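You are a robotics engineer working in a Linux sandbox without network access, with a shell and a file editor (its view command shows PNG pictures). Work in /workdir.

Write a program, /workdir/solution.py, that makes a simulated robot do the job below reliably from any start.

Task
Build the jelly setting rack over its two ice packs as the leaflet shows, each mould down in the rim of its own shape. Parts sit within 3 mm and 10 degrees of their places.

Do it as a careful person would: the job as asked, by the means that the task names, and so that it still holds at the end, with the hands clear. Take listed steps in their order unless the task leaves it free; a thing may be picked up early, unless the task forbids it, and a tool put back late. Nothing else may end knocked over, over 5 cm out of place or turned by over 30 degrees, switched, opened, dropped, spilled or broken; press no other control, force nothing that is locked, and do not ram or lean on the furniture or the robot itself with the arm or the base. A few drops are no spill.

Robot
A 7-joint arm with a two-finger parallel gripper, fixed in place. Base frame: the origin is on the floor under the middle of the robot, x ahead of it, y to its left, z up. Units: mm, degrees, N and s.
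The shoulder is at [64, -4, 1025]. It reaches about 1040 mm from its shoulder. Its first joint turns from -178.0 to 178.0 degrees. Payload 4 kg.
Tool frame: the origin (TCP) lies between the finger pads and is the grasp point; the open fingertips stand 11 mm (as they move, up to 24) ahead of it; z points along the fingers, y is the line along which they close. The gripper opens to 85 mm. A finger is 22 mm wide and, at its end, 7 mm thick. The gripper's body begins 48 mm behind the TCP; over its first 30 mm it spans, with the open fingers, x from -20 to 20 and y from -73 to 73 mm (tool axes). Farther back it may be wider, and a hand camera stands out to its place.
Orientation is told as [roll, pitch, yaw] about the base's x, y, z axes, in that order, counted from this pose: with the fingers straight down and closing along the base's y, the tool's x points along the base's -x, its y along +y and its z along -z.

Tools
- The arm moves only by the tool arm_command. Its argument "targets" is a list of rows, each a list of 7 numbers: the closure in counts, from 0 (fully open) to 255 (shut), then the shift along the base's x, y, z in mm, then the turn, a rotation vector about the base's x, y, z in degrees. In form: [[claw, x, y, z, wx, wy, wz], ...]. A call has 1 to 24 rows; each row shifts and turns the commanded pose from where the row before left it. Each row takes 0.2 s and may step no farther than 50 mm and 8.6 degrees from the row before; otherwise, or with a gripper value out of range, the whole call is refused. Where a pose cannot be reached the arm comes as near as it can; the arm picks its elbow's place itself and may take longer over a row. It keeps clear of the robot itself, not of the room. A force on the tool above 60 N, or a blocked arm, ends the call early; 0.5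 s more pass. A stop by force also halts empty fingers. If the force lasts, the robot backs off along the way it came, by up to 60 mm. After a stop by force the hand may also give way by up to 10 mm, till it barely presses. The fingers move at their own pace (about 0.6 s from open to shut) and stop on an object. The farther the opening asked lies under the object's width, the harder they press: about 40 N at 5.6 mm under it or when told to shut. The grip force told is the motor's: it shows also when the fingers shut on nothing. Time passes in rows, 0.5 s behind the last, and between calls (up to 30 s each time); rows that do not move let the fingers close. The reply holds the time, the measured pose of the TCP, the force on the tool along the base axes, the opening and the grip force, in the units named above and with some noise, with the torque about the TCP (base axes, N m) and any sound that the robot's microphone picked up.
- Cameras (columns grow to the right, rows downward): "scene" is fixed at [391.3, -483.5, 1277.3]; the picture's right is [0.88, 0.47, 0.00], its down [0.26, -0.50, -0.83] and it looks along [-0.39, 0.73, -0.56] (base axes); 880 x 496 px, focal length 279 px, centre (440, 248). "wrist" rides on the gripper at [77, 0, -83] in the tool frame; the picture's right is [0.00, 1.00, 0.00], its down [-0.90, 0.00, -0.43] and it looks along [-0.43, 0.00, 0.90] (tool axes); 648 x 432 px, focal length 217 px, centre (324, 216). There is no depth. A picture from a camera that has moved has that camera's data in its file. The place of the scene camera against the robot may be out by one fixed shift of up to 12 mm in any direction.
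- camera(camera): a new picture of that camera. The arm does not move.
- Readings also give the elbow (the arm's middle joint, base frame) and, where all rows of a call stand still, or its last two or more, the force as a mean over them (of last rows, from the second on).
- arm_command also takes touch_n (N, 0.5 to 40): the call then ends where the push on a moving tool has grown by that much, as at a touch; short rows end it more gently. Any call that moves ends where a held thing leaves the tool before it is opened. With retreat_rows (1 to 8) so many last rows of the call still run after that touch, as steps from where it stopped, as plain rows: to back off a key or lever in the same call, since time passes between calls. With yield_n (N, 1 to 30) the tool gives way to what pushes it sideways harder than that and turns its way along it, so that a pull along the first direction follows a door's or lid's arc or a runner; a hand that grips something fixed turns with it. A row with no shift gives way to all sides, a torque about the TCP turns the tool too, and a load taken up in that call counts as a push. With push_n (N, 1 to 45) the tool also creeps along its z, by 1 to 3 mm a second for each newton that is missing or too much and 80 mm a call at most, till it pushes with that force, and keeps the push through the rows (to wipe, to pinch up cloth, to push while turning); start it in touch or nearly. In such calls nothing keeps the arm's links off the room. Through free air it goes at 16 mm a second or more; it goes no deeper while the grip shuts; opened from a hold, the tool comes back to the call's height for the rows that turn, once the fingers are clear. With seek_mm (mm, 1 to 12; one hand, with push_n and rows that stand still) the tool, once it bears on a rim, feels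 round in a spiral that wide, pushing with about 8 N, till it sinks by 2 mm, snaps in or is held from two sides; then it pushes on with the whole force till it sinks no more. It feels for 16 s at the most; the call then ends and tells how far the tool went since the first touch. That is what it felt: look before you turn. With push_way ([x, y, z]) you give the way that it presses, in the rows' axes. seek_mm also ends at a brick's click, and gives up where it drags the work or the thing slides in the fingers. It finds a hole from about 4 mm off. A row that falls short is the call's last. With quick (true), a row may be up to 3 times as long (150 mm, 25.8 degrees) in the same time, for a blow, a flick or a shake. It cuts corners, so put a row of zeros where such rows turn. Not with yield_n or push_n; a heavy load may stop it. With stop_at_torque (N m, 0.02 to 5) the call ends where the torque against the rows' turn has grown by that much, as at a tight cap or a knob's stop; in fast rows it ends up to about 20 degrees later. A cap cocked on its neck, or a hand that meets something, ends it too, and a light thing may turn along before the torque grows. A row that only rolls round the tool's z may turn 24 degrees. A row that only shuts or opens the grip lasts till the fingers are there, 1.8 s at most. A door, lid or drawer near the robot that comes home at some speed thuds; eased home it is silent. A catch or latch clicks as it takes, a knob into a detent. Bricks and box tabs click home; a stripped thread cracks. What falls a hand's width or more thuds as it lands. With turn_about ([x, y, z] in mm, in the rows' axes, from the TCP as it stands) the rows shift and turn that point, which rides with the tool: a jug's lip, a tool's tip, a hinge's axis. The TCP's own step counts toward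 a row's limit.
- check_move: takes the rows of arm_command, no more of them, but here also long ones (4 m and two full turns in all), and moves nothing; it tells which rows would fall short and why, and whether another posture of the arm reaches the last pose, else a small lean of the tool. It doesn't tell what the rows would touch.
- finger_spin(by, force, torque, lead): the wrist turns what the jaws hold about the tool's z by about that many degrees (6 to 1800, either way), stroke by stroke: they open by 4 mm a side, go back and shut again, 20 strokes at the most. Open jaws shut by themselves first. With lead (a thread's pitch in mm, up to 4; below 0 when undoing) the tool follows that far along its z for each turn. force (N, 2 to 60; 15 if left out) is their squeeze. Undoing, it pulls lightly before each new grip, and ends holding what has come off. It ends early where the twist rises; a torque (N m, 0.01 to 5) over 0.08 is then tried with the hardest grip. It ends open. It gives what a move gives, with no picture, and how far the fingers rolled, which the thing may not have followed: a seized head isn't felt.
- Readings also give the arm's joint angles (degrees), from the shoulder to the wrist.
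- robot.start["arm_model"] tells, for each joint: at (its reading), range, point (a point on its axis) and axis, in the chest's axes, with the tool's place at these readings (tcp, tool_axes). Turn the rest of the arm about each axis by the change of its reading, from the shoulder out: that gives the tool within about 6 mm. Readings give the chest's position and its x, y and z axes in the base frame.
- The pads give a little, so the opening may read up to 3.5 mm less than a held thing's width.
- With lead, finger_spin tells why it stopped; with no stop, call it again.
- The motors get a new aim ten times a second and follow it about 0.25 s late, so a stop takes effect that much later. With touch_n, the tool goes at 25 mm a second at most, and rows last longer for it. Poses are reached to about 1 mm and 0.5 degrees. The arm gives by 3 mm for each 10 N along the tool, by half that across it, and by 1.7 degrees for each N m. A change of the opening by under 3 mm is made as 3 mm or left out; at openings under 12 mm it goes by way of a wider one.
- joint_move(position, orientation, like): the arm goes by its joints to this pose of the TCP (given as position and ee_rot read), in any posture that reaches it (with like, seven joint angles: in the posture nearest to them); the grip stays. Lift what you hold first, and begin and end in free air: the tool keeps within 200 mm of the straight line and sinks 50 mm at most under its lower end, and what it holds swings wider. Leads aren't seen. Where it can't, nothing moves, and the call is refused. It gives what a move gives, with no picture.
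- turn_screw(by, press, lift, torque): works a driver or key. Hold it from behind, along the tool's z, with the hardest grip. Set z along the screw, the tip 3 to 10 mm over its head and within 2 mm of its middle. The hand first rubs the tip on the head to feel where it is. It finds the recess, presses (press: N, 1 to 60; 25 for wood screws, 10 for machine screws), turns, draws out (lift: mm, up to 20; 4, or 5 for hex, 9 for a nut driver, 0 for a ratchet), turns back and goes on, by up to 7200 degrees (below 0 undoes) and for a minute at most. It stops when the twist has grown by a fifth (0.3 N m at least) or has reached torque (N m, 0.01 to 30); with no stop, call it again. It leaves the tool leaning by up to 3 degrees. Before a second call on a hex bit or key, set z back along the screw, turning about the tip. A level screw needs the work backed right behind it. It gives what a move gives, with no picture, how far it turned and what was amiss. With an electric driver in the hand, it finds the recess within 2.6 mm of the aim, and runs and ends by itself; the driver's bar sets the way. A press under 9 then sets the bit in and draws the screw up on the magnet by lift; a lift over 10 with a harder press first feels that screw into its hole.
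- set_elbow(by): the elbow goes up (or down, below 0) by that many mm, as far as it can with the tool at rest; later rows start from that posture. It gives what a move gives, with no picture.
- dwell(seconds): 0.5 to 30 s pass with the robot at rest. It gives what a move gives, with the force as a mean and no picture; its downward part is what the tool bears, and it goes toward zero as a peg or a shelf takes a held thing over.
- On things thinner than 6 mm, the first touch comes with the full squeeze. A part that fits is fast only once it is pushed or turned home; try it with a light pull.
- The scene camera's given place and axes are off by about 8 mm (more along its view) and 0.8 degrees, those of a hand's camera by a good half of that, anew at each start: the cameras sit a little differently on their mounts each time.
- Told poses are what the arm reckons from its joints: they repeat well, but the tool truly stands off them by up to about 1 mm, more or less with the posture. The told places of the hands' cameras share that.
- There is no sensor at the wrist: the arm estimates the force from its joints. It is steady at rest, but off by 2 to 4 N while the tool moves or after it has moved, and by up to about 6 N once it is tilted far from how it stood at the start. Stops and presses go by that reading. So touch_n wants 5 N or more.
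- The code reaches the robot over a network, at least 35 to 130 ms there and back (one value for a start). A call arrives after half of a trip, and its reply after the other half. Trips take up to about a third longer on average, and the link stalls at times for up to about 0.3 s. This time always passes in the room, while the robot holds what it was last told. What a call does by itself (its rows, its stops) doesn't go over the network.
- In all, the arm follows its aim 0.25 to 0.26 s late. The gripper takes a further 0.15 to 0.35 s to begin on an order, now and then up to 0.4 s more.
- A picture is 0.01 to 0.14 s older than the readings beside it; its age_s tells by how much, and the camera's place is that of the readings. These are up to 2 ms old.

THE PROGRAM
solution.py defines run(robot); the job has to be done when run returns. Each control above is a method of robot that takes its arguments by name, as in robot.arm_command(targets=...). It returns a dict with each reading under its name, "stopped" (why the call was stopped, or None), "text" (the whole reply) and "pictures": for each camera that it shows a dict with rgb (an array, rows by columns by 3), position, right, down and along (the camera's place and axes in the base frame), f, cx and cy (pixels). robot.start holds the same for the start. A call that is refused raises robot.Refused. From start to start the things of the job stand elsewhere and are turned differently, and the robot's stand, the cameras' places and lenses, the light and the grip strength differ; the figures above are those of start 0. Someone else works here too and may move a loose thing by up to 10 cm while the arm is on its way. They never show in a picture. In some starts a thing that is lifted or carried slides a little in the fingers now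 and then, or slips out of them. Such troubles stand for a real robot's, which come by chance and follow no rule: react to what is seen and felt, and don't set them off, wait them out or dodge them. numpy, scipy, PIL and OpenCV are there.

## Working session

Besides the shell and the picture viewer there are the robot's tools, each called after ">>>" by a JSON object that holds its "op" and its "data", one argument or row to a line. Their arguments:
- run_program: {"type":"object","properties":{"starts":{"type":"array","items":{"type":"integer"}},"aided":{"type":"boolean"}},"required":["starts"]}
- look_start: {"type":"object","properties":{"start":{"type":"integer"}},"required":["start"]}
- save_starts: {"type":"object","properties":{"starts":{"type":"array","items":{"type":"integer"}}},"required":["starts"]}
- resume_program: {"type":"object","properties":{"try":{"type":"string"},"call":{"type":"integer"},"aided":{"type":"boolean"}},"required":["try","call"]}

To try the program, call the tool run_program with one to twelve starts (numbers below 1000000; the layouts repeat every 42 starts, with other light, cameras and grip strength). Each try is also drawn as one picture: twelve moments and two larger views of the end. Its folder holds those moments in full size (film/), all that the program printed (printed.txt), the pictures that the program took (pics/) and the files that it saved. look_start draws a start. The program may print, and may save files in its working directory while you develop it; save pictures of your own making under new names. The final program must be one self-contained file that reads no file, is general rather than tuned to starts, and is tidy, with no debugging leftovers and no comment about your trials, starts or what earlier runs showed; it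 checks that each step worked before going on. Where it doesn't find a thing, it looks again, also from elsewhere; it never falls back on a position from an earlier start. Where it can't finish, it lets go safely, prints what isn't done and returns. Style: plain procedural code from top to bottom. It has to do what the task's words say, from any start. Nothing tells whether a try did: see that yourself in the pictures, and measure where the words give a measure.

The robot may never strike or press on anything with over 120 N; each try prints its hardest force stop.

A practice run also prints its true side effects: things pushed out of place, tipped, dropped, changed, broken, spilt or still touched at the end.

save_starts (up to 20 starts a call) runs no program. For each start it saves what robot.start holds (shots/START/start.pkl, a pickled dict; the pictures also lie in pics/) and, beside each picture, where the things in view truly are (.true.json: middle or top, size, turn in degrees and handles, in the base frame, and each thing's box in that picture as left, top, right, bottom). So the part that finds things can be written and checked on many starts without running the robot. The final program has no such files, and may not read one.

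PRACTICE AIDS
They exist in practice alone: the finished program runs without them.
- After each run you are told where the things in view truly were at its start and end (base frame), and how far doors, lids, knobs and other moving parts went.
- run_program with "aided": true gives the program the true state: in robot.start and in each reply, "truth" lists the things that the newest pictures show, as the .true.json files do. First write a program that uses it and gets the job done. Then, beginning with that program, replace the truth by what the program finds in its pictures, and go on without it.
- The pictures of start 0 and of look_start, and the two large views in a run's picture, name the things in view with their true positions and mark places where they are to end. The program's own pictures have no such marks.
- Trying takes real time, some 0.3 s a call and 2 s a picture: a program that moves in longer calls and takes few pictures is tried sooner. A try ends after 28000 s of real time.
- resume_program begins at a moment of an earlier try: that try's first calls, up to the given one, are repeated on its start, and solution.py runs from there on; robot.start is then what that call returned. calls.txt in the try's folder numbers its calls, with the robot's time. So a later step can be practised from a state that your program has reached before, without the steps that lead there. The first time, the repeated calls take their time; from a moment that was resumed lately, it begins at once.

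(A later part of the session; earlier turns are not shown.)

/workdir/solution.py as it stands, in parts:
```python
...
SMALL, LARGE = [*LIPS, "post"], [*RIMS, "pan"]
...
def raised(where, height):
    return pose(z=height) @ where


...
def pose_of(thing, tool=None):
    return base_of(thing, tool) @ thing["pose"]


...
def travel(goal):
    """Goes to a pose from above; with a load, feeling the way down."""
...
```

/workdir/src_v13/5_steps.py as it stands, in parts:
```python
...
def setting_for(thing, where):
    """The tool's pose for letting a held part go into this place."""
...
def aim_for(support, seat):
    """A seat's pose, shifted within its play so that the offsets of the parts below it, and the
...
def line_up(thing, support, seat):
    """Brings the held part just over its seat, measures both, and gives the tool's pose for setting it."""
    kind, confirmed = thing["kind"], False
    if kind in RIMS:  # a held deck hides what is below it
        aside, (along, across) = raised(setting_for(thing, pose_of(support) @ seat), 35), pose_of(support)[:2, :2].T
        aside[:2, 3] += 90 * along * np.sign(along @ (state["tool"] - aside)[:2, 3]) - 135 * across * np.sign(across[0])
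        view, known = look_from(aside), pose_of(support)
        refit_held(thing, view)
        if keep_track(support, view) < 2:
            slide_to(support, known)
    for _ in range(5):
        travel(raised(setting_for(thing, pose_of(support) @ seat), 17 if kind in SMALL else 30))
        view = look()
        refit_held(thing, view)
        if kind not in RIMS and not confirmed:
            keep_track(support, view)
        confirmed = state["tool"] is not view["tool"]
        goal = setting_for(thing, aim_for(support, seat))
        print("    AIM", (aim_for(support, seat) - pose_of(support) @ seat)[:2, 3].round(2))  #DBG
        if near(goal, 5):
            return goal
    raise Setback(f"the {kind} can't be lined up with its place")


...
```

```bash
cd /workdir && sed -n '1,19p;88,490p' solution.py
```

```text
"""Builds the jelly setting rack in its ice pan.

The order is the leaflet's: two ice packs, the white deck, its six moulds, four posts, the teal
deck, its six moulds. Every part is found, followed in the hand and checked in its place by
fitting its edges to pictures of the wrist camera. Lengths are in mm, angles in degrees. A pose is
a 4 x 4 matrix; a part's origin is the middle of its underside.
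"""
from colorsys import hsv_to_rgb
from itertools import product

import cv2
import numpy as np
from scipy.interpolate import CubicSpline
from scipy.ndimage import maximum_filter1d
from scipy.optimize import least_squares
from scipy.spatial.transform import Rotation

# ---------------------------------------------------------------- the kit

# ---------------------------------------------------------------- poses and outlines

def pose(x=0, y=0, z=0, yaw=0):
    return frame([x, y, z], Rotation.from_euler("z", yaw, degrees=True).as_matrix())


def frame(position, axes):
    result = np.eye(4)
    result[:3, :3], result[:3, 3] = axes, position
    return result


def tool_pose(position, heading, lean, roll=0):
    """The camera's side faces `heading`; with a positive lean the fingers point that way too."""
    return frame(position, Rotation.from_euler("ZYX", [heading, -lean, 180 + roll], degrees=True).as_matrix())


def tool_angles(tool):
    heading, pitch, roll = Rotation.from_matrix(tool[:3, :3]).as_euler("ZYX", degrees=True)
    return np.array([heading, -pitch, wrap(roll - 180)])


def apply(where, points):
    return np.asarray(points) @ where[:3, :3].T + where[:3, 3]


def raised(where, height):
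    return pose(z=height) @ where


def wrap(angle, period=360):
    return (angle + period / 2) % period - period / 2


def yaw_of(where):
    return np.degrees(np.arctan2(where[1, 0], where[0, 0]))


def tilt_of(where):
    return np.degrees(np.arccos(np.clip(where[2, 2], -1, 1)))


def turn_between(a, b):
    """The rotation vector, in the base's axes, that takes pose a to pose b."""
    return Rotation.from_matrix(b[:3, :3] @ a[:3, :3].T).as_rotvec(degrees=True)


def angle_between(a, b):
    return np.linalg.norm(turn_between(a, b))


def distance(a, b):
    return np.linalg.norm(a[:3, 3] - b[:3, 3])


def apart(a, b):
    """The distance of two poses as seen from above."""
    return np.linalg.norm(a[:2, 3] - b[:2, 3])


def unit(vectors):
    return vectors / np.maximum(np.linalg.norm(vectors, axis=-1, keepdims=True), 1e-9)


def circle(radius, count=24, at=(0, 0)):
    """Outlines are pairs of points and outward normals in the plane."""
    angles = np.arange(count) * 2 * np.pi / count
    normals = np.c_[np.cos(angles), np.sin(angles)]
    return normals * radius + at, normals


def rectangle(half_x, half_y, corner, spacing=4, at=(0, 0)):
    """The four straight sides, without the corners."""
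    points, normals = [], []
    for sign in (1, -1):
        for x in np.linspace(corner - half_x, half_x - corner, max(2, int(2 * (half_x - corner) / spacing))):
            points.append([x, sign * half_y])
            normals.append([0, sign])
        for y in np.linspace(corner - half_y, half_y - corner, max(2, int(2 * (half_y - corner) / spacing))):
            points.append([sign * half_x, y])
            normals.append([sign, 0])
    return np.array(points) + at, np.array(normals, float)


def lip(shape, offset, count=60, at=(0, 0), turn=0):
    fold, radii = LIPS[shape]
    radii = np.r_[radii, radii[-2::-1]]
    radius = CubicSpline(np.linspace(0, 2 * np.pi / fold, len(radii)), radii, bc_type="periodic")
    angles = np.arange(count) * 2 * np.pi / count
    out = np.c_[np.cos(angles), np.sin(angles)]
    normals = unit(out * radius(angles)[:, None] - out[:, ::-1] * [-1, 1] * radius(angles, 1)[:, None])
    spin = pose(yaw=turn)[:2, :2]
    return (out * radius(angles)[:, None] + offset * normals) @ spin.T + at, normals @ spin.T


def rims_of(deck):
    return [(shape, side * x, side * y, turn + 90 - 90 * side) for shape, x, y, turn in RIMS[deck] for side in (1, -1)]


def at_height(points, height):
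    return np.c_[points, np.full(len(points), height)]


# ---------------------------------------------------------------- what the parts look like

def edge(outline, height, tone=None, facing=(-2, 2), line=False, tint=(0, 0, 0)):
    """Edge points. Across them `tone` falls outward, or is high on a thin line; with no tone, any
    change of colour counts in which `tint` does not rise. They show within a range of `facing`:
    -1 is toward the camera, 1 away from it."""
    points, normals = outline
    count = len(points)
    return {"points": at_height(points, height), "normals": at_height(normals, 0),
            "tone": np.tile(np.zeros(3) if tone is None else tone, (count, 1)), "tint": np.tile(tint, (count, 1)),
            "facing": np.tile(facing, (count, 1)), "line": np.full(count, line)}


def tint_of(kind):
    colour = np.array(hsv_to_rgb(HUE[kind] / 360, 1, 1))
    return unit(colour - colour.mean())


def edges_of(kind):
    tone, near, far = TONE.get(kind, GREY), (-2, 0), (0, 2)
    if kind in LIPS:
        parts = [edge(lip(kind, -1), MOULD, -GREY), edge(lip(kind, 1), MOULD, None, (-0.15, 2), tint=tint_of(kind)),
                 edge(lip(kind, -1), 2, None, (-2, -0.15), tint=tint_of(kind))]
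    elif kind == "pack":
        parts = [edge(rectangle(25, 37.5, 5, 2.5), 16.7, tone, far), edge(rectangle(25, 37.5, 5, 2.5), 3.7, tone, near)]
        parts += [edge(rectangle(15.7, 2.6, 1.5, 4, (0, y)), 20, -GREY) for y in (-18.7, 0, 18.7)]
    elif kind == "post":
        parts = [edge(circle(9.1, 40), POST, GREY), edge(circle(9, 40), 0, None, (-2, -0.06)),
                 edge(circle(2.2, 10), POST + PEG, GREY), edge(circle(3.8, 16), POST, None, (-2, 0.1))]
    elif kind == "lying post":
        parts = [edge(rectangle(25, 9.2, 1, 2), 9, GREY), edge(rectangle(33, 3.2, 0, 2), 9, GREY)]
        ends = [(abs(parts[0]["points"][:, 1]) > 4.5), abs(parts[1]["points"][:, 0]) > 26]
        parts = [{key: values[keep] for key, values in part.items()} for part, keep in zip(parts, ends)]
    elif kind == "pan":
        parts = [edge(rectangle(116, 73.5, 20), 38, GREY, line=True), edge(rectangle(114.9, 72.4, 20), 38, -GREY)]
        parts += [edge(rectangle(8.6, 59.8, 2, 3, (x, 0)), LEDGE, GREY) for x in (99, -99)]
    else:
        parts = [edge(rectangle(110, 67.5, 24), PLATE, tone, far), edge(rectangle(110, 67.5, 24), 1, tone, near)]
        parts += [edge(circle(11, 20, at), SOCKET, GREY) for at in SOCKETS]
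        parts += [edge(circle(4.5, 14, at), SOCKET - 1, -GREY) for at in SOCKETS]
        parts += [edge(lip(shape, 2.8, 30, (x, y), turn), PLATE + RIM, GREY, line=True)
                  for shape, x, y, turn in rims_of(kind)]
    return {key: np.concatenate([part[key] for part in parts]) for key in parts[0]}


def solids_of(kind):
    """A part as upright prisms: (outline points, underside, top)."""
    if kind in LIPS:
        return [(lip(kind, 1)[0], 0, MOULD)]
    if kind == "pack":
        return [(rectangle(25, 37.5, 0)[0], 0, 20)]
    if kind == "post":
        return [(circle(9)[0], 0, POST), (circle(4, 8)[0], -PEG, POST + PEG)]
    if kind == "lying post":
        return [(rectangle(25, 9, 0)[0], 0, 16), (rectangle(33, 4, 0)[0], 5, 13)]
    if kind == "pan":
        return [(rectangle(117, 74.5, 0)[0], 0, 38)] + \
               [(rectangle(9, 60, 0, at=(x, 0))[0], 0, LEDGE) for x in (99, -99)]
    return [(rectangle(110, 67.5, 0)[0], 0, PLATE), (rectangle(28, 4, 0, 2)[0], 0, 36)] + \
           [(circle(11, at=at)[0], 0, SOCKET) for at in SOCKETS] + \
           [(lip(shape, 3.5, 40, (x, y), turn)[0], 0, PLATE + RIM) for shape, x, y, turn in rims_of(kind)]


def skin_of(kind):
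    """Points on the walls of a part."""
    return np.vstack([at_height(points, z) for points, low, top in solids_of(kind)
                      for z in np.linspace(low, top, int((top - low) / 5) + 2)])


def bulk_of(kind):
    """A part as boxes (low corner, high corner) that hide what is behind them."""
    if kind == "pan":
        return np.array([[[-117, y - 1, 0], [117, y + 1, 38]] for y in (73.5, -73.5)] +
                        [[[x - 1, -74.5, 0], [x + 1, 74.5, 38]] for x in (116, -116)])
    least = 7 if kind in RIMS else 0
    return np.array([[[*outline.min(0), low], [*outline.max(0), max(top, least)]]
                     for outline, low, top in solids_of(kind)[:2]])


EDGES = {kind: edges_of(kind) for kind in KINDS}
SOLIDS = {kind: solids_of(kind) for kind in KINDS}
SKIN = {kind: skin_of(kind) for kind in KINDS}
BULK = {kind: bulk_of(kind) for kind in KINDS}


def grip_depth(kind):
    """How far the fingers reach down over a part's top."""
    return BULK[kind][:, 1, 2].max() - HOLD[kind][1]


def fingertip(opening):
    """How far the fingertips stand ahead of the TCP."""
    return np.sqrt(57.15 ** 2 - (opening / 2 - 5.3) ** 2) - 32.9


def hand_boxes(opening):
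    """The hand as boxes (low corner, high corner) in the tool frame; the camera's comes last."""
    half, tip = opening / 2, fingertip(opening)
    boxes = []
    for low, high in (([-11, half, tip - 16], [11, half + 7.5, tip]),
                      ([-11, half, tip - 38], [11, half + 13, tip - 16]),
                      ([-19, half, -48], [19, half + 26, tip - 38])):
        boxes += [(low, high), ([low[0], -high[1], low[2]], [high[0], -low[1], high[2]])]
    boxes += [([-20, -73, -78], [20, 73, -48]), ([-42, -48, -200], [42, 48, -75]), ([40, -46, -115], [100, 46, -68])]
    return np.array(boxes, float)


# ---------------------------------------------------------------- where the parts are

def base_of(thing, tool=None):
    """A thing's pose is kept relative to what it is "on": nothing, another thing, or the hand."""
    if thing["on"] == "hand":
        return state["tool"] if tool is None else tool
    return np.eye(4) if thing["on"] is None else pose_of(thing["on"])


def pose_of(thing, tool=None):
    return base_of(thing, tool) @ thing["pose"]


def set_pose(thing, where):
    thing["pose"] = np.linalg.inv(base_of(thing)) @ where


def hand_over(thing, carrier):
    where = pose_of(thing)
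    thing["on"] = carrier
    set_pose(thing, where)


def things_of(kind):
    return [thing for thing in state["things"] if thing["kind"] == kind]


def held():
    return next((thing for thing in state["things"] if thing["on"] == "hand"), None)


# ---------------------------------------------------------------- pictures

def told_camera(picture):
    left, _, right = np.linalg.svd(np.stack([picture["right"], picture["down"], picture["along"]], 1))
    return frame(picture["position"], left @ right)


def look():
    """A picture of the wrist camera, with the camera's corrected place."""
    picture = state["robot"].camera(camera="wrist")["pictures"]["wrist"]
    told = told_camera(picture)
    return {"rgb": np.asarray(picture["rgb"], np.float32) / 255 * state["balance"], "told": told,
            "camera": told @ state["mount"], "f": picture["f"],
            "centre": np.array([picture["cx"], picture["cy"]]) - 0.5,
            "tool": state["tool"], "opening": state["opening"]}


def project(view, points):
    local = (points - view["camera"][:3, 3]) @ view["camera"][:3, :3]
    return local[..., :2] / np.maximum(local[..., 2:], 1) * view["f"] + view["centre"]


def rays(view, pixels):
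    flat = (pixels - view["centre"]) / view["f"]
    return np.concatenate([flat, np.ones_like(flat[..., :1])], -1) @ view["camera"][:3, :3].T


def on_plane(view, pixels, height):
    eye, ways = view["camera"][:3, 3], rays(view, pixels)
    return eye + ways * (height - eye[2]) / ways[..., 2:]


def sample(image, pixels):
    return cv2.remap(image, pixels.astype(np.float32), None, cv2.INTER_LINEAR)


def behind_boxes(view, points, where, boxes):
    """Which points are hidden by boxes given in the frame `where`."""
    back = np.linalg.inv(where)
    eye = apply(back, view["camera"][:3, 3])
    ways = apply(back, points) - eye + 1e-9
    ends = (boxes[:, :, None] - eye) / ways
    enter, leave = ends.min(1).max(-1), ends.max(1).min(-1)
    return ((enter < leave) & (enter < 0.985) & (leave > 0)).any(0)


def in_sight(view, points, owner):
    """Which points of a part lie in the picture and are hidden neither by the hand nor by another part."""
    pixels = project(view, points)
    seen = ((pixels > 4) & (pixels < np.array(view["rgb"].shape[1::-1]) - 5)).all(1)
    seen &= ~behind_boxes(view, points, view["tool"], hand_boxes(view["opening"])[:-1])
    for thing in state["things"]:
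        if thing is not owner:
            seen &= ~behind_boxes(view, points, pose_of(thing, view["tool"]), BULK[thing["kind"]])
    return seen


def trust_of(view):
    """From 0 to 1 for each pixel: it shows the room, not the hand, and steeply from above."""
    if "trust" not in view:
        rows, columns = view["rgb"].shape[:2]
        pixels = np.stack(np.meshgrid(np.arange(0, columns, 4) + 1.5, np.arange(0, rows, 4) + 1.5), -1)
        ways = unit(rays(view, pixels.reshape(-1, 2)))
        hidden = behind_boxes(view, view["camera"][:3, 3] + 500 * ways, view["tool"], hand_boxes(view["opening"])[:-1])
        trust = (~hidden * np.clip(-4 * ways[:, 2] - 2, 0, 1)).reshape(pixels.shape[:2]).astype(np.float32)
        view["trust"] = cv2.resize(cv2.erode(trust, np.ones((3, 3)), borderValue=0), (columns, rows))
    return view["trust"]


def from_above(view, low, high, cell, height):
    """The picture and its trust laid onto a level plane, in cells from `low` to `high`."""
    lens = np.array([[view["f"], 0, view["centre"][0]], [0, view["f"], view["centre"][1]], [0, 0, 1]])
    plane = np.array([[cell, 0, low[0]], [0, cell, low[1]], [0, 0, height], [0, 0, 1]])
    warp = lens @ np.linalg.inv(view["camera"])[:3] @ plane
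    size = [int(count) for count in (np.asarray(high) - low) / cell]
    rgb, trust = (cv2.warpPerspective(image, warp, size, flags=cv2.INTER_LINEAR | cv2.WARP_INVERSE_MAP)
                  for image in (view["rgb"], trust_of(view)))
    return rgb, trust * (warp[2, 0] * np.arange(size[0]) + warp[2, 1] * np.arange(size[1])[:, None] + warp[2, 2] > 0)


def colour_mask(kind, rgb):
    """Which pixels have the colour of this kind of part."""
    hue, saturation, value = np.moveaxis(cv2.cvtColor(rgb.astype(np.float32), cv2.COLOR_RGB2HSV), -1, 0)
    if kind in HUE:
        return (abs(wrap(hue - HUE[kind])) < 17) & (saturation > 0.3) & (value > 0.08)
    return (saturation < 0.22) & (value > 0.12)


# ---------------------------------------------------------------- the camera's true place

def texture_matches(views, reach):
    """Spots of the speckled counter that show in two pictures: (picture, picture, pixel, pixel)."""
    eyes = np.array([view["camera"][:2, 3] for view in views])
    low, high, half, maps = eyes.min(0) - 260, eyes.max(0) + 260, 17, []
    for view in views:
        rgb, trust = from_above(view, low, high, 1, state["counter"])
        grey, saturation = cv2.cvtColor(rgb, cv2.COLOR_RGB2GRAY), cv2.cvtColor(rgb, cv2.COLOR_RGB2HSV)[..., 1]
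        coarse = cv2.blur(grey, (15, 15))
        fine = cv2.GaussianBlur(grey, (0, 0), 1) - coarse
        grain = cv2.medianBlur(cv2.convertScaleAbs(fine / (coarse + 0.05), alpha=2000), 15)
        usable = (trust > 0.5) & (cv2.blur(saturation, (5, 5)) < 0.3) & (grain > 16)
        maps.append((fine, cv2.erode(usable.astype(np.uint8), np.ones((2 * half + 1, 2 * half + 1)))))
    matches, border = [], half + reach + 1
    for i, j in zip(*np.triu_indices(len(views), 1)):
        spots = np.argwhere((maps[i][1] & maps[j][1])[border:-border:16, border:-border:16]) * 16 + border
        for row, column in spots[::len(spots) // 40 + 1]:
            patch = maps[i][0][row - half:row + half + 1, column - half:column + half + 1]
            around = maps[j][0][row - border:row + border + 1, column - border:column + border + 1]
            score = cv2.matchTemplate(around, patch, cv2.TM_CCOEFF_NORMED)
            r, c = np.array(np.unravel_index(score[1:-1, 1:-1].argmax(), (2 * reach + 1, 2 * reach + 1))) + 1
            if score[r, c] > 0.65:
                shift = np.array([c + peak_offset(*score[r, c - 1:c + 2]), r + peak_offset(*score[r - 1:r + 2, c])])
                spot = np.r_[low + [column, row], state["counter"]]
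                matches.append([i, j, *project(views[i], spot), *project(views[j], spot + [*(shift - reach - 1), 0])])
    return np.array(matches).reshape(-1, 6)


def peak_offset(before, peak, after):
    return np.clip((before - after) / np.minimum(2 * (before - 2 * peak + after), -1e-9), -0.5, 0.5)


def small_move(values):
    return frame(values[:3], Rotation.from_rotvec(values[3:], degrees=True).as_matrix())


def calibrate(views):
    """Finds the camera's seat on its mount, the counter's height and the colour cast. Tells whether it could."""
    spread = np.r_[[8] * 3, [0.5] * 3, 1, np.tile([0.3] * 3 + [0.03] * 3, len(views))]
    values = np.zeros(len(spread))

    def misfit(trial):
        gaps = np.zeros((len(matches), 2))
        for k, view in enumerate(views):
            view["camera"] = view["told"] @ small_move(trial[:6]) @ small_move(trial[7 + 6 * k:13 + 6 * k])
            for end, sign in ((0, 1), (1, -1)):
                mine = matches[:, end] == k
                spots = on_plane(view, matches[mine, 2 + 2 * end:4 + 2 * end], COUNTER_GUESS + trial[6])
                gaps[mine] += sign * spots[:, :2]
        return gaps.ravel()

    for reach, tolerances in ((22, (5, 2, 0.7, 0.3)), (4, (0.5, 0.25, 0.25))):
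        matches = texture_matches(views, reach)
        if len(matches) < 40:
            return False
        for tolerance in tolerances:
            weight = 1 / np.sqrt(1 + (misfit(values) / tolerance) ** 2) / tolerance / 1.5
            values = least_squares(lambda trial: np.r_[misfit(trial) * weight, trial / spread], values, max_nfev=3).x
        state["mount"], state["counter"] = small_move(values[:6]), COUNTER_GUESS + values[6]
        error = np.median(abs(misfit(values)))
    if error > 0.4:
        return False
    colour = np.median([views[int(i)]["rgb"][int(v) - 4:int(v) + 5, int(u) - 4:int(u) + 5].mean((0, 1))
                        for i, _, u, v, _, _ in matches], 0)
    state["balance"] = (colour.mean() / colour).astype(np.float32)
    for view in views:
        view["rgb"] *= state["balance"]
    return True


# ---------------------------------------------------------------- fitting parts to pictures

def on_a_deck(where):
```

```bash
cd /workdir && sed -n '490,955p;1048,1160p' solution.py
```

```text
def on_a_deck(where):
    return any((abs(apply(np.linalg.inv(pose_of(deck)), where[:3, 3]) - [0, 0, 8]) < [115, 72, 12]).all()
               for deck in state["things"] if deck["kind"] in RIMS)


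def flanks(view, thing, where):
    """The two lines along which a post's wall turns out of sight."""
    eye = apply(np.linalg.inv(where), view["camera"][:3, 3])[:2]
    angles = np.arctan2(eye[1], eye[0]) + np.arccos(9 / max(np.linalg.norm(eye), 9)) * np.repeat([1, -1], 15)
    normals = np.c_[np.cos(angles), np.sin(angles)]
    edges = edge((9 * normals, normals), np.tile(np.linspace(3, POST - 3, 15), 2), GREY)
    keep = in_sight(view, apply(where, edges["points"]), thing) & (np.linalg.norm(eye) > 20)
    return {key: values[keep] for key, values in edges.items()}


def visible_edges(view, thing, where):
    """The edge points of a part, and of the small parts on it, that the camera sees if it stands at `where`."""
    edges = EDGES[thing["kind"]]
    points, normals = apply(where, edges["points"]), edges["normals"] @ where[:3, :3].T
    facing = (unit(points - view["camera"][:3, 3]) * normals).sum(1)
    keep = (edges["facing"][:, 0] < facing) & (facing <= edges["facing"][:, 1]) & in_sight(view, points, thing)
    if thing["kind"] in LIPS and thing["on"] != "hand" and on_a_deck(where):
        keep &= edges["tone"].any(1)  # a rim hides its foot, and the outside of its lip may be as pale as the deck
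    if thing["on"] == "hand":  # the soft pads bulge over the edges that they press on
        x, y, _ = abs(apply(np.linalg.inv(view["tool"]), points)).T
        keep &= (x > 14) | (y < view["opening"] / 2 - 3) | (thing["kind"] not in LIPS)
    groups = [{key: values[keep] for key, values in edges.items()}]
    if thing["kind"] == "post":
        groups.append(flanks(view, thing, where))
        if where[2, 3] > state["counter"] + 20:  # off its dark tray, a post may be darker than what is behind it
            groups = [{**group, "tone": 0 * group["tone"]} for group in groups]
    for load in state["things"]:
        if load["on"] is thing and load["kind"] not in RIMS:
            more = visible_edges(view, load, where @ load["pose"])
            groups.append({**more, "points": apply(load["pose"], more["points"]),
                           "normals": more["normals"] @ load["pose"][:3, :3].T})
    return {key: np.concatenate([group[key] for group in groups]) for key in edges}


def edge_strength(view, edges, where, offsets):
    """Where the edge points fall in the picture, the way across them, and how much the picture
    looks like such an edge at these offsets (pixels) along that way."""
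    points, normals = apply(where, edges["points"]), edges["normals"] @ where[:3, :3].T
    pixels = project(view, points)
    along = unit(project(view, points + 0.1 * np.cross(normals, where[:3, 2])) - pixels)
    across = along[:, ::-1] * [1, -1]
    across *= np.sign((across * (project(view, points + 0.1 * normals) - pixels)).sum(1))[:, None]

    def colour(shift):
        spots = pixels[:, None] + across[:, None] * (offsets + shift)[None, :, None]
        return sum(sample(view["rgb"], spots + aside * along[:, None]) for aside in (0.6, -0.6)) / 2

    inner, outer, tone = colour(-0.8), colour(0.8), edges["tone"][:, None]
    changes = np.array([inner - outer, unit(inner + 0.05) - unit(outer + 0.05)])
    fading = (changes * edges["tint"][:, None]).sum(3).max(0)
    gate = np.where(edges["tint"].any(1)[:, None], np.clip(fading / 0.03 - 0.3, 0, 1), 1)
    strength = np.where(edges["tone"].any(1)[:, None], ((inner - outer) * tone).sum(2),
                        gate * np.linalg.norm(inner - outer, axis=2) / 1.7)
    if edges["line"].any():
        middle = colour(0)
        drops = np.stack([((middle - colour(shift)) * tone).sum(2) for shift in (-2, 2)])
        strength = np.where(edges["line"][:, None], np.minimum(drops.mean(0), 3 * drops.min(0)), strength)
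    return pixels, across, strength / ((inner + outer).mean((1, 2))[:, None] / 2 + 0.15)


def agreement(view, edges, where):
    """For each edge point, up to 1: how well the picture shows it. Chance gives about 0, and so does glare."""
    pixels, _, strength = edge_strength(view, edges, where, np.zeros(1))
    glare = (sample(view["rgb"], pixels[None])[0] > 0.95 * state["balance"]).all(1)
    return np.tanh((strength[:, 0] - 0.03 * ~(edges["tone"].any(1) | glare)) / 0.04)


def fit(thing, views, start, spread):
    """Moves a part from `start` onto its edges in the pictures. `spread` tells how far it may be
    off along and about the base's axes, or the tool's if it is held."""
    middle, in_hand = apply(start, [0, 0, SKIN[thing["kind"]][:, 2].max() * 0.7]), thing["on"] == "hand"
    about, values, where = frame(middle, state["tool"][:3, :3] if in_hand else np.eye(3)), np.zeros(6), start
    seen = [(view, visible_edges(view, thing, pose_of(thing) if in_hand else start)) for view in views]
    seen = [(view, edges) for view, edges in seen if len(edges["points"]) >= 12]

    def moved(trial):
        return about @ small_move(trial) @ np.linalg.inv(about) @ start

    for reach in (3, 2.5, 2, 1.5, 1.5) if thing["kind"] in SMALL else (8, 6, 4, 3, 2, 1.5, 1.5):
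        normal, pull = np.diag(1 / np.square(spread)), -values / np.square(spread)
        offsets = np.arange(-reach - 0.5, reach + 0.6, 0.5)
        for view, edges in seen:
            pixels, across, strength = edge_strength(view, edges, where, offsets)
            core, rows = strength[:, 1:-1], np.arange(len(pixels))
            peaks = core * (core >= strength[:, :-2]) * (core > strength[:, 2:])
            best = (peaks * np.exp(-0.7 * (offsets[1:-1] / reach) ** 2)).argmax(1)
            gap = offsets[best + 1] + 0.5 * peak_offset(*(strength[rows, best + k] for k in range(3)))
            weight = np.tanh(np.maximum(peaks[rows, best] - 0.008, 0) / 0.05) / (1 + (3 * gap / reach) ** 2)
            weight *= 4 * min(1, 60 / len(gap))
            slopes = np.stack([((project(view, apply(moved(values + 0.01 * step), edges["points"])) - pixels)
                                * across).sum(1) / 0.01 for step in np.eye(6)], 1)
            normal += slopes.T @ (slopes * weight[:, None])
            pull += slopes.T @ (weight * gap)
        values = values + np.linalg.solve(normal, pull)
        where = moved(values)
    return where, np.concatenate([np.zeros(6)] + [agreement(view, edges, where) for view, edges in seen]).mean()


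def has_colour(thing, views, where):
    """Whether the part's top has its colour. A colourless part must also be smoother than the counter."""
    kind = thing["kind"]
    outline, _, top = SOLIDS[kind][0]
    points = apply(where, at_height(0.7 * outline, top))
    colours = np.vstack([sample(view["rgb"], project(view, points)[None])[0][in_sight(view, points, thing)]
                         for view in views])
    if len(colours) < 6 or colour_mask(kind, colours[None]).mean() < 0.6:
        return False
    grey = colours.mean(1)
    return kind in HUE or np.median(abs(np.diff(grey)) / (grey[1:] + 0.05)) < 0.05


def candidates(kind, views, low, high, height, yaws=None):
    """Level poses within a region at which the pictures show the edges of this kind of part."""
    if yaws is None:
        yaws = [0] if kind == "post" else np.arange(0, 360 / FOLD[kind], 8 if kind in LIPS else 4)
    edges, cell = EDGES[kind], 1 if kind in SMALL else 2
    use = (edges["facing"][:, 1] > 0.5) & ~edges["line"]
    points, normals, tone = edges["points"][use], edges["normals"][use, :2], TONE.get(kind, GREY)
    signs = np.where(edges["tone"][use].any(1), np.sign(edges["tone"][use] @ tone), 1)
    half = int(np.linalg.norm(points[:, :2], axis=1).max() / cell) + 2
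    low, high, slopes = np.array(low) - half * cell, np.array(high) + half * cell, {}
    for z in np.unique(points[:, 2]):
        total, weight = 0, 0.3
        for view in views:
            rgb, trust = from_above(view, low, high, cell, height + z)
            flat = cv2.GaussianBlur(cv2.transform(rgb, tone[None]), (0, 0), 0.8)
            slope = [cv2.Sobel(flat, -1, *way, scale=-1 / 8) for way in ((1, 0), (0, 1))]
            total = total + np.array(slope) * (trust / (cv2.magnitude(*slope) + 0.02))
            weight = weight + trust
        slopes[z] = cv2.merge(list(total / weight))
    scores = []
    for yaw in yaws:
        spin, score = pose(yaw=yaw)[:2, :2], 0
        cells = np.rint(points[:, :2] @ spin.T / cell).astype(int) + half
        for z, slope in slopes.items():
            kernel, mine = np.zeros((2 * half + 1, 2 * half + 1, 2), np.float32), points[:, 2] == z
            np.add.at(kernel, (cells[mine, 1], cells[mine, 0]), (normals @ spin.T * signs[:, None])[mine])
            score = score + cv2.matchTemplate(slope, kernel, cv2.TM_CCORR) / len(points)
        scores.append(score)
    best, best_yaw = np.max(scores, 0), np.asarray(yaws)[np.argmax(scores, 0)]
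    peaks = np.argwhere((best > 0.12) & (best >= cv2.dilate(best, np.ones((13, 13)))))
    peaks = sorted(peaks, key=lambda peak: -best[tuple(peak)])[:3 * COUNT.get(kind, 2) + 2]
    return [(best[tuple(peak)], pose(*(low + (peak[::-1] + half) * cell), height, best_yaw[tuple(peak)]))
            for peak in peaks]


def taken(thing, where):
    """Whether a part that is known already fills the room of what seems to be this small part at `where`."""
    skin = SKIN[thing["kind"]]
    core = apply(where, 0.4 * skin + 0.6 * skin.mean(0))
    for other in state["things"] if thing["kind"] not in LARGE else []:
        local, boxes = apply(np.linalg.inv(pose_of(other)), core)[:, None], BULK[other["kind"]]
        if other is not thing and ((boxes[:, 0] - 1 < local) & (local < boxes[:, 1] + 1)).all(2).any():
            return True
    return False


def find(thing, views, low, high, height):
    """The upright poses in a region that pass as this part, each with its quality, the best first."""
    found = []
    for score, start in candidates(thing["kind"], views, low, high, height):
        where, quality = fit(thing, views, start, STANDING)
        if quality > CONVINCING and has_colour(thing, views, where) and not taken(thing, where):
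            found.append((score * quality, pose(*where[:2, 3], height, yaw_of(where)), quality))
    return [entry[1:] for entry in sorted(found, key=lambda entry: -entry[0])]


def find_fallen(thing, views, low, high):
    """The pose, quality and kind of a part that may have come to rest at any height, level or tipped."""
    best = (pose_of(thing), 0, thing["kind"])
    for kind in ("post", "lying post") if "post" in thing["kind"] else (thing["kind"],):
        thing["kind"], found = kind, []
        for height in state["counter"] + np.arange(3, 110, 8):
            found += [(score, where) for score, where in candidates(kind, views, low, high, height)
                      if not taken(thing, where) and has_colour(thing, views, where)]
        for _, start in sorted(found, key=lambda entry: -entry[0])[:10]:
            where, quality = refit_tipped(thing, views, start)
            if quality > best[1] and not taken(thing, where) and has_colour(thing, views, where):
                best = (where, quality, kind)
    return best


def best_of(fits):
    return max(fits, key=lambda entry: entry[1])


def refit(thing, views, spread=STANDING):
    """The pose and quality of a part that is about where it was believed to be."""
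    start = pose_of(thing)
    where, quality = fit(thing, views, start, spread)
    if quality < SURE:
        around = candidates(thing["kind"], views, start[:2, 3] - 8, start[:2, 3] + 8, start[2, 3],
                            yaw_of(start) + np.arange(-8, 9, 4))
        where, quality = best_of([(where, quality)] + [fit(thing, views, guess, spread) for _, guess in around[:2]])
    return where, quality


def best_from(thing, views, starts):
    """The best fit from these poses; the better half goes on into each further round."""
    fits = [(start, 0) for start in starts]
    for count in (len(fits), 4, 2):
        fits = sorted((fit(thing, views, where, LOOSE) for where, _ in fits[:count]), key=lambda entry: -entry[1])
    return fits[0]


def refit_tipped(thing, views, start):
    """The pose and quality of a part that may lean on something or stand on top of it."""
    flat = pose(*start[:3, 3], yaw_of(start))
    top = flat @ pose(z=SOLIDS[thing["kind"]][0][2])
    tip = 4 if thing["kind"] in RIMS else 14
    moves = [[0, 0, 8, 0, 0, 0]] + [[0, 0, 4, tip * x, tip * y, 0] for x, y in circle(1, 6)[0]]
    tipped = best_from(thing, views, [start] + [top @ small_move(move) @ np.linalg.inv(top) @ flat for move in moves])
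    level = fit(thing, views, flat, LOOSE * [1, 1, 1, 0.01, 0.01, 1])
    return max(level, tipped, key=lambda entry: entry[1] - 0.006 * min(tilt_of(entry[0]), 20))


def find_by_colour(thing, views):
    """The pose, quality and kind of a part that may lean steeply, sought where its colour shows
    in two pictures and no known part accounts for it."""
    kind, normal, pull, gaps = thing["kind"], np.zeros((3, 3)), np.zeros(3), []
    for view in views:
        mask, eye = colour_mask(kind, view["rgb"]), view["camera"][:3, 3]
        spots = on_plane(view, np.argwhere(mask & (trust_of(view) > 0))[::7, ::-1], state["counter"] - 10)
        for other in state["things"]:
            if other is not thing and other["kind"] in HUE:
                spots = spots[~behind_boxes(view, spots, pose_of(other), BULK[other["kind"]] + [[-3], [3]])]
        if len(spots) < 20:
            return pose_of(thing), 0, kind
        way = unit(np.median(spots, 0) - eye)
        across = np.eye(3) - np.outer(way, way)
        normal, pull = normal + across, pull + across @ eye
        gap = cv2.distanceTransform(np.uint8(~mask), cv2.DIST_L2, 3)
        gaps.append(np.minimum(gap, np.where(trust_of(view) > 0, np.float32(12), np.float32(2))))
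    body = SKIN[kind] - SKIN[kind].mean(0)
    corners = 0.9 * body[(body @ np.transpose(list(product((1, -1), repeat=3)))).argmax(0)]
    draws = np.random.default_rng(0).uniform(-1, 1, (30000, 6))
    middles = np.linalg.solve(normal, pull) + draws[:, :3] * [12, 12, 25]
    axes = Rotation.from_euler("ZXY", draws[:, 3:] * [180, 70, 70], degrees=True).as_matrix()
    points = middles[:, None] + corners @ axes.transpose(0, 2, 1)
    misses = sum(sample(gap, project(view, points)).sum(1) for view, gap in zip(views, gaps))
    starts = [frame(middles[i], axes[i]) @ pose(*-SKIN[kind].mean(0)) for i in np.argsort(misses)[:100]]
    where, quality = best_from(thing, views, starts)
    return where, 0 if taken(thing, where) else quality, kind


def refit_held(thing, view):
    """Measures how a part sits in the jaws. The farther it seems to have slid, the clearer that has to show."""
    start, tool = pose_of(thing), state["tool"]
    middle = [0, 0, HOLD[thing["kind"]][0]]

    def merit(entry):
        shift = apply(entry[0], middle) - apply(start, middle)
        return entry[1] - 0.012 * np.linalg.norm(shift) - 0.03 * angle_between(start, entry[0])

    fits = [fit(thing, [view], start, FIRM)]
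    for x, z in product(np.arange(-7.5, 8, 2.5), np.arange(-9, min(grip_depth(thing["kind"]), 22), 3)):
        fits.append(fit(thing, [view], pose(*tool[:3, :3] @ [x, 0, z]) @ start, SLID))
    for _ in range(2):
        fits += [fit(thing, [view], where, SLID) for where, _ in sorted(fits, key=merit)[-3:]]
    where, quality = max(fits, key=merit)
    if quality < FAINT:
        raise Setback(f"the {thing['kind']} does not show between the fingers as it should")
    set_pose(thing, where)


# ---------------------------------------------------------------- moving

def note(reply):
    axes = Rotation.from_euler("xyz", reply["ee_rot"], degrees=True).as_matrix() @ np.diag([-1, 1, -1])
    state.update(tool=frame(reply["position"], axes), opening=reply["gripper_width"], joints=reply["joint angles"])
    return reply


def follow(poses, step=40, **options):
    """Takes the tool through these poses and tells whether it was stopped on the way."""
    rows, last, owed = [], state["tool"], np.zeros(6)
    for goal in poses:
        change = np.r_[goal[:3, 3] - last[:3, 3], turn_between(last, goal)]
        count = int(max(np.linalg.norm(change[:3]) / step, np.linalg.norm(change[3:]) / 7.5)) + 1
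        for _ in range(count):
            owed += change / count
            rows.append([state["claw"], *owed.round(1).tolist()])
            owed -= rows[-1][1:]
        last = goal
    for first in range(0, len(rows), 24):
        stopped = note(state["robot"].arm_command(targets=rows[first:first + 24], **options))["stopped"]
        if grip_lost():
            raise Setback(f"the {held()['kind']} has slipped")
        if stopped:
            return True
    return False


def move(poses, step=40, **options):
    if follow(poses, step, **options):
        raise Setback("the hand was stopped on its way")


def grip_lost():
    return held() is not None and state["opening"] < state["width"] - 4


def aim_fingers(opening):
    state["claw"] = int(np.clip(round(255 * (1 - opening / OPEN)), 0, 255))


def set_fingers(opening):
    aim_fingers(opening)
    note(state["robot"].arm_command(targets=[[state["claw"], 0, 0, 0, 0, 0, 0]]))


def wrist_of(tool):
    """The wrist joint as seen from the shoulder."""
    return tool[:3, 3] - WRIST_TO_TCP * tool[:3, 2] - SHOULDER


def bearing(tool):
    return np.degrees(np.arctan2(tool[1, 3] - SHOULDER[1], tool[0, 3] - SHOULDER[0]))


def twist_of(tool):
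    """About the angle of the arm's last joint."""
    return wrap(tool_angles(tool)[0] - bearing(tool))


def within_reach(tool):
    wrist = wrist_of(tool)
    reach = np.linalg.norm(wrist)
    return pose(*unit(wrist[:2]) * (np.clip(reach, ARM_FOLDED, ARM_REACH + 2) - reach)) @ tool


def way_to(goal):
    """Poses from the tool's to the goal that stay in reach and never wind the wrist through its stop."""
    start = state["tool"]
    first, last = (np.r_[tool[:3, 3], twist_of(tool), tool_angles(tool)[1:]] for tool in (start, goal))
    count = int(max(np.linalg.norm((last - first)[:3]) / 30, abs(last - first)[3:].max() / 6)) + 2
    poses = []
    for x, y, z, twist, lean, roll in np.linspace(first, last, count):
        poses.append(within_reach(tool_pose([x, y, z], bearing(pose(x, y)) + twist, lean, roll)))
    return [start, *poses[1:-1], goal]


def camera_over(spot, heading, lean):
    """The tool's pose that puts the wrist camera at this spot."""
    tool = tool_pose(spot, heading, lean)
    tool[:3, 3] -= tool[:3, :3] @ CAMERA_IN_TOOL
    return tool


def height_map():
    """The height of what stands on the counter, widened by a margin, in cells of 5 mm."""
    heights = np.full((400, 300), state["counter"] + TRAY_FLOOR + MOULD, np.float32)
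    for thing in state["things"]:
        for outline, low, top in SOLIDS[thing["kind"]] if thing["on"] != "hand" else []:
            points = apply(pose_of(thing), np.r_[at_height(outline, low), at_height(outline, top)])
            layer = np.zeros_like(heights)
            cv2.fillConvexPoly(layer, cv2.convexHull(map_cells(points)), points[:, 2].max())
            heights = np.maximum(heights, layer)
    return cv2.dilate(heights, np.ones((7, 7)))


def map_cells(points):
    return np.clip(np.rint(points[:, :2] / 5 + [0, 200]), 0, [299, 399]).astype(np.int32)


def rises_needed(poses):
    """How far each pose of the tool must be raised for the hand and its load, even if that slides
    down to the fingertips, to pass over everything."""
    steps = np.stack(np.meshgrid([0, 0.5, 1], np.linspace(0, 1, 7), [0, 0.5, 1]), -1).reshape(-1, 3)
    boxes = np.r_[hand_boxes(state["opening"]), hand_boxes(OPEN * (1 - state["claw"] / 255))]
    body = np.vstack([low + (high - low) * steps for low, high in boxes])
    if held():
        load = apply(held()["pose"], SKIN[held()["kind"]])
        body = np.r_[body, load, load + [0, 0, grip_depth(held()["kind"]) - HEADROOM / 2]]
    heights, rises = height_map(), []
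    for tool in poses:
        points = apply(tool, body)
        columns, rows = map_cells(points).T
        rises.append(max(0, (heights[rows, columns] + HEADROOM - points[:, 2]).max()))
    return np.array(rises)


def fly_over(goal):
    """Straight up and over whatever stands in between, until the tool is above the goal."""
    poses = way_to(goal)
    levels = maximum_filter1d([tool[2, 3] for tool in poses] + rises_needed(poses), 3)
    levels = np.minimum(np.maximum.accumulate(levels), np.maximum.accumulate(levels[::-1])[::-1])
    poses = [within_reach(raised(tool, level - tool[2, 3])) for tool, level in zip(poses, levels)]
    move([poses[0], *poses])


def unwind(tool):
    """Goes to a pose in free air, into the posture that reaches the whole counter: elbow up, wrist unwound."""
    angles = Rotation.from_matrix(tool[:3, :3] @ np.diag([-1, 1, -1])).as_euler("xyz", degrees=True)
    try:
        note(state["robot"].joint_move(position=tool[:3, 3].tolist(), orientation=angles.tolist(),
                                       like=[float(bearing(tool)), 15, 0, 90, 0, 70, float(twist_of(tool))]))
    except state["robot"].Refused:
        fly_over(tool)


def travel(goal):
    """Goes to a pose from above; with a load, feeling the way down."""
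    if not near(goal, 8):
        fly_over(goal)
        if state["joints"][5] < -25 and abs(state["joints"][4]) > 70:  # the wrist has turned over
            high = frame([*unit(goal[:2, 3]) * 540, state["counter"] + 300], goal[:3, :3])
            fly_over(high)
            unwind(high)
            fly_over(goal)
    if held():
        move([goal], 5, touch_n=12)
    else:
        move([goal])
    miss = distance(state["tool"], goal)
    if miss > 6:
        raise Setback("the arm fell short of its goal")


def near(goal, tolerance):
    """Whether the tool stands straight above or below this pose."""
    return apart(state["tool"], goal) < tolerance and angle_between(state["tool"], goal) < tolerance


def settle(goal):
    """Corrects the tool's pose until it is as near to the goal as the arm can tell."""
    for _ in range(3):
        if distance(state["tool"], goal) < 0.6 and angle_between(state["tool"], goal) < 0.4:
            return
        move([goal], 10)


def lower(goal):
    """Goes down gently to the goal or to a touch, and tells how much of the way is left."""
    follow([goal], 2.5, touch_n=7)
    return state["tool"][2, 3] - goal[2, 3]


def lift(height):
    move([raised(state["tool"], 12), raised(state["tool"], height)], 12)


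def look_from(tool):
    """A picture from the nearest pose to this one that is in reach and clear of everything."""
    tool = within_reach(tool)
    travel(within_reach(raised(tool, rises_needed([tool])[0])))
    return look()


# ---------------------------------------------------------------- planning a grip

def grip_on(kind, direction, side, lean):
    """The tool's pose in a part's own frame, and the part's width between the jaws."""
    outline = SOLIDS[kind][1 if kind in RIMS else 0][0]
    along = outline @ pose(yaw=direction)[:2, 0]
    contacts = [np.average(outline, 0, np.exp(-abs(along - end) / 0.3)) for end in (along.min(), along.max())]
    (height, floor), slant = HOLD[kind], np.radians(lean)
    depth = min(16, (height - floor - 11 * abs(np.sin(slant))) / np.cos(slant))
    tool = tool_pose([*np.mean(contacts, 0), height], direction + 90 * side, lean)
    return tool @ pose(z=depth - fingertip(np.ptp(along))), np.ptp(along)

# ---------------------------------------------------------------- finding the parts

def pictures_from(tools):
    if not held():
        aim_fingers(OPEN)
    return [look_from(tool) for tool in tools]


def look_around(shift=0):
    return pictures_from([camera_over([x - shift, y + shift, state["counter"] + 250], heading + shift, lean)
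                          for x, y, heading, lean in SURVEY])


def floor_of(kind):
    return state["counter"] + {"pan": 0, "post": TRAY_FLOOR + SOCKET}.get(kind, TRAY_FLOOR)


def take_stock(views):
    for kind, count in COUNT.items():
        if len(things_of(kind)) < count:
            thing = {"kind": kind, "on": None}
            for where, _ in find(thing, views, *WORKPLACE, floor_of(kind)):
                if len(things_of(kind)) < count and not taken(thing, where):
                    state["things"].append({**thing, "pose": where})


def survey():
    """Calibrates the camera and finds the whole kit, looking again from elsewhere where that fails."""
    calibrated, missing = False, list(COUNT)
    for shift in (0, 35, -25):
        views = look_around(shift)
        calibrated = calibrated or calibrate(views)
        if calibrated:
            take_stock(views)
            missing = [kind for kind, count in COUNT.items() if len(things_of(kind)) < count]
        if not missing:
            return
    raise Failure("not found: " + ", ".join(missing))


def views_of(where):
    """Two pictures of a place from above, from different sides."""
    above = pose(*where[:3, 3] + [0, 0, 210], bearing(where))
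    return pictures_from([camera_over(apply(above, [-40, 65 * side, 0]), bearing(where) - 25 * side, 18)
                          for side in (1, -1)])


def nearby(thing, views):
    """The pose and quality of a part that someone may have shifted."""
    old = pose_of(thing)
    for where, quality in find(thing, views, old[:2, 3] - 120, old[:2, 3] + 120, old[2, 3]):
        twins = [where @ turn for turn in turns_of(thing["kind"])]
        return min(twins, key=lambda new: angle_between(old, new)), quality
    return old, 0


def locate(thing, views):
    """A part is believed to have been moved only if it shows clearly better elsewhere."""
    where, quality = refit(thing, views)
    elsewhere, better = nearby(thing, views) if quality < PLAIN else (where, 0)
    return (elsewhere, better) if better > quality + 0.15 else (where, quality)


def slide_to(thing, where):
    """Books a level move of a part. If that takes it out of its seat, what is below has moved with it."""
    old = pose_of(thing)
    turn = 0 if thing["kind"] == "post" else turn_between(old, where)[2]
    change = pose(*where[:2, 3], 0, turn) @ pose(*-old[:2, 3])
    while thing["on"] is not None and apart(change @ pose_of(thing), base_of(thing) @ thing["seat"]) > 3:
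        thing = thing["on"]
    set_pose(thing, change @ pose_of(thing))
    return apart(old, where)


def keep_track(thing, view):
    """Follows a part, looking for it if it is not where it was, and tells how far it has moved."""
    old = pose_of(thing)
    where, quality = locate(thing, [view])
    if quality < CONVINCING:
        where, quality = locate(thing, [view, *views_of(old)])
    if quality > (FAINT if apart(old, where) < 3 else CONVINCING):
        return slide_to(thing, where)
    if thing["on"] is not None:
        raise Setback(f"the {thing['kind']} is not where it was set")
    search(thing)
    return np.inf


def search(thing):
    """Finds a part that has fallen or gone: first around its last place, then on the whole counter."""
    last = pose_of(thing)[:2, 3]
    views = views_of(pose(*last, max(state["counter"], pose_of(thing)[2, 3] - 40)))
    found = find_fallen(thing, views, last - 130, last + 130)
    if found[1] < SURE and thing["kind"] in HUE:
        found = best_of([found, find_by_colour(thing, views)])
    if found[1] < PLAIN:
        found = best_of([found, find_fallen(thing, look_around(), *WORKPLACE)])
    where, quality, thing["kind"] = found
    if quality < CONVINCING:
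        raise Setback(f"the {thing['kind']} can't be found")
    set_pose(thing, where)
    where = refit_tipped(thing, views_of(where), where)[0]
    if thing["kind"] == "lying post":  # it is round, so no side of it is up
        roll = np.degrees(np.arctan2(where[2, 1], where[2, 2]))
        where = where @ pose(z=9) @ small_move([0, 0, 0, -roll, 0, 0]) @ pose(z=-9)
    set_pose(thing, where)


def note_neighbours(thing, view):
    for other in state["things"]:
        if other is not thing and other["on"] is None and other["kind"] in [*SMALL, "pack"] \
                and apart(pose_of(other), pose_of(thing)) < 160 \
                and in_sight(view, apply(pose_of(other), EDGES[other["kind"]]["points"]), other).mean() > 0.9:
```

```bash
cd /workdir && python3 - <<'EOF'
p='src/5_steps.py'; s=open(p).read()
old="travel(raised(setting_for(thing, pose_of(support) @ seat), 17 if kind in SMALL else 30))"
new="travel(raised(setting_for(thing, aim_for(support, seat)), 17 if kind in SMALL else 30))"
assert s.count(old)==1; open(p,'w').write(s.replace(old,new))
EOF
./build.sh final && diff final_v2.py solution.py; cp solution.py final_v3.py; cp -r src src_v14; md5sum solution.py
```

```text
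1452 solution.py
1240c1240
<         travel(raised(setting_for(thing, pose_of(support) @ seat), 17 if kind in SMALL else 30))
---
>         travel(raised(setting_for(thing, aim_for(support, seat)), 17 if kind in SMALL else 30))
9cd60b0a26608be304a244291568b06f  solution.py
```

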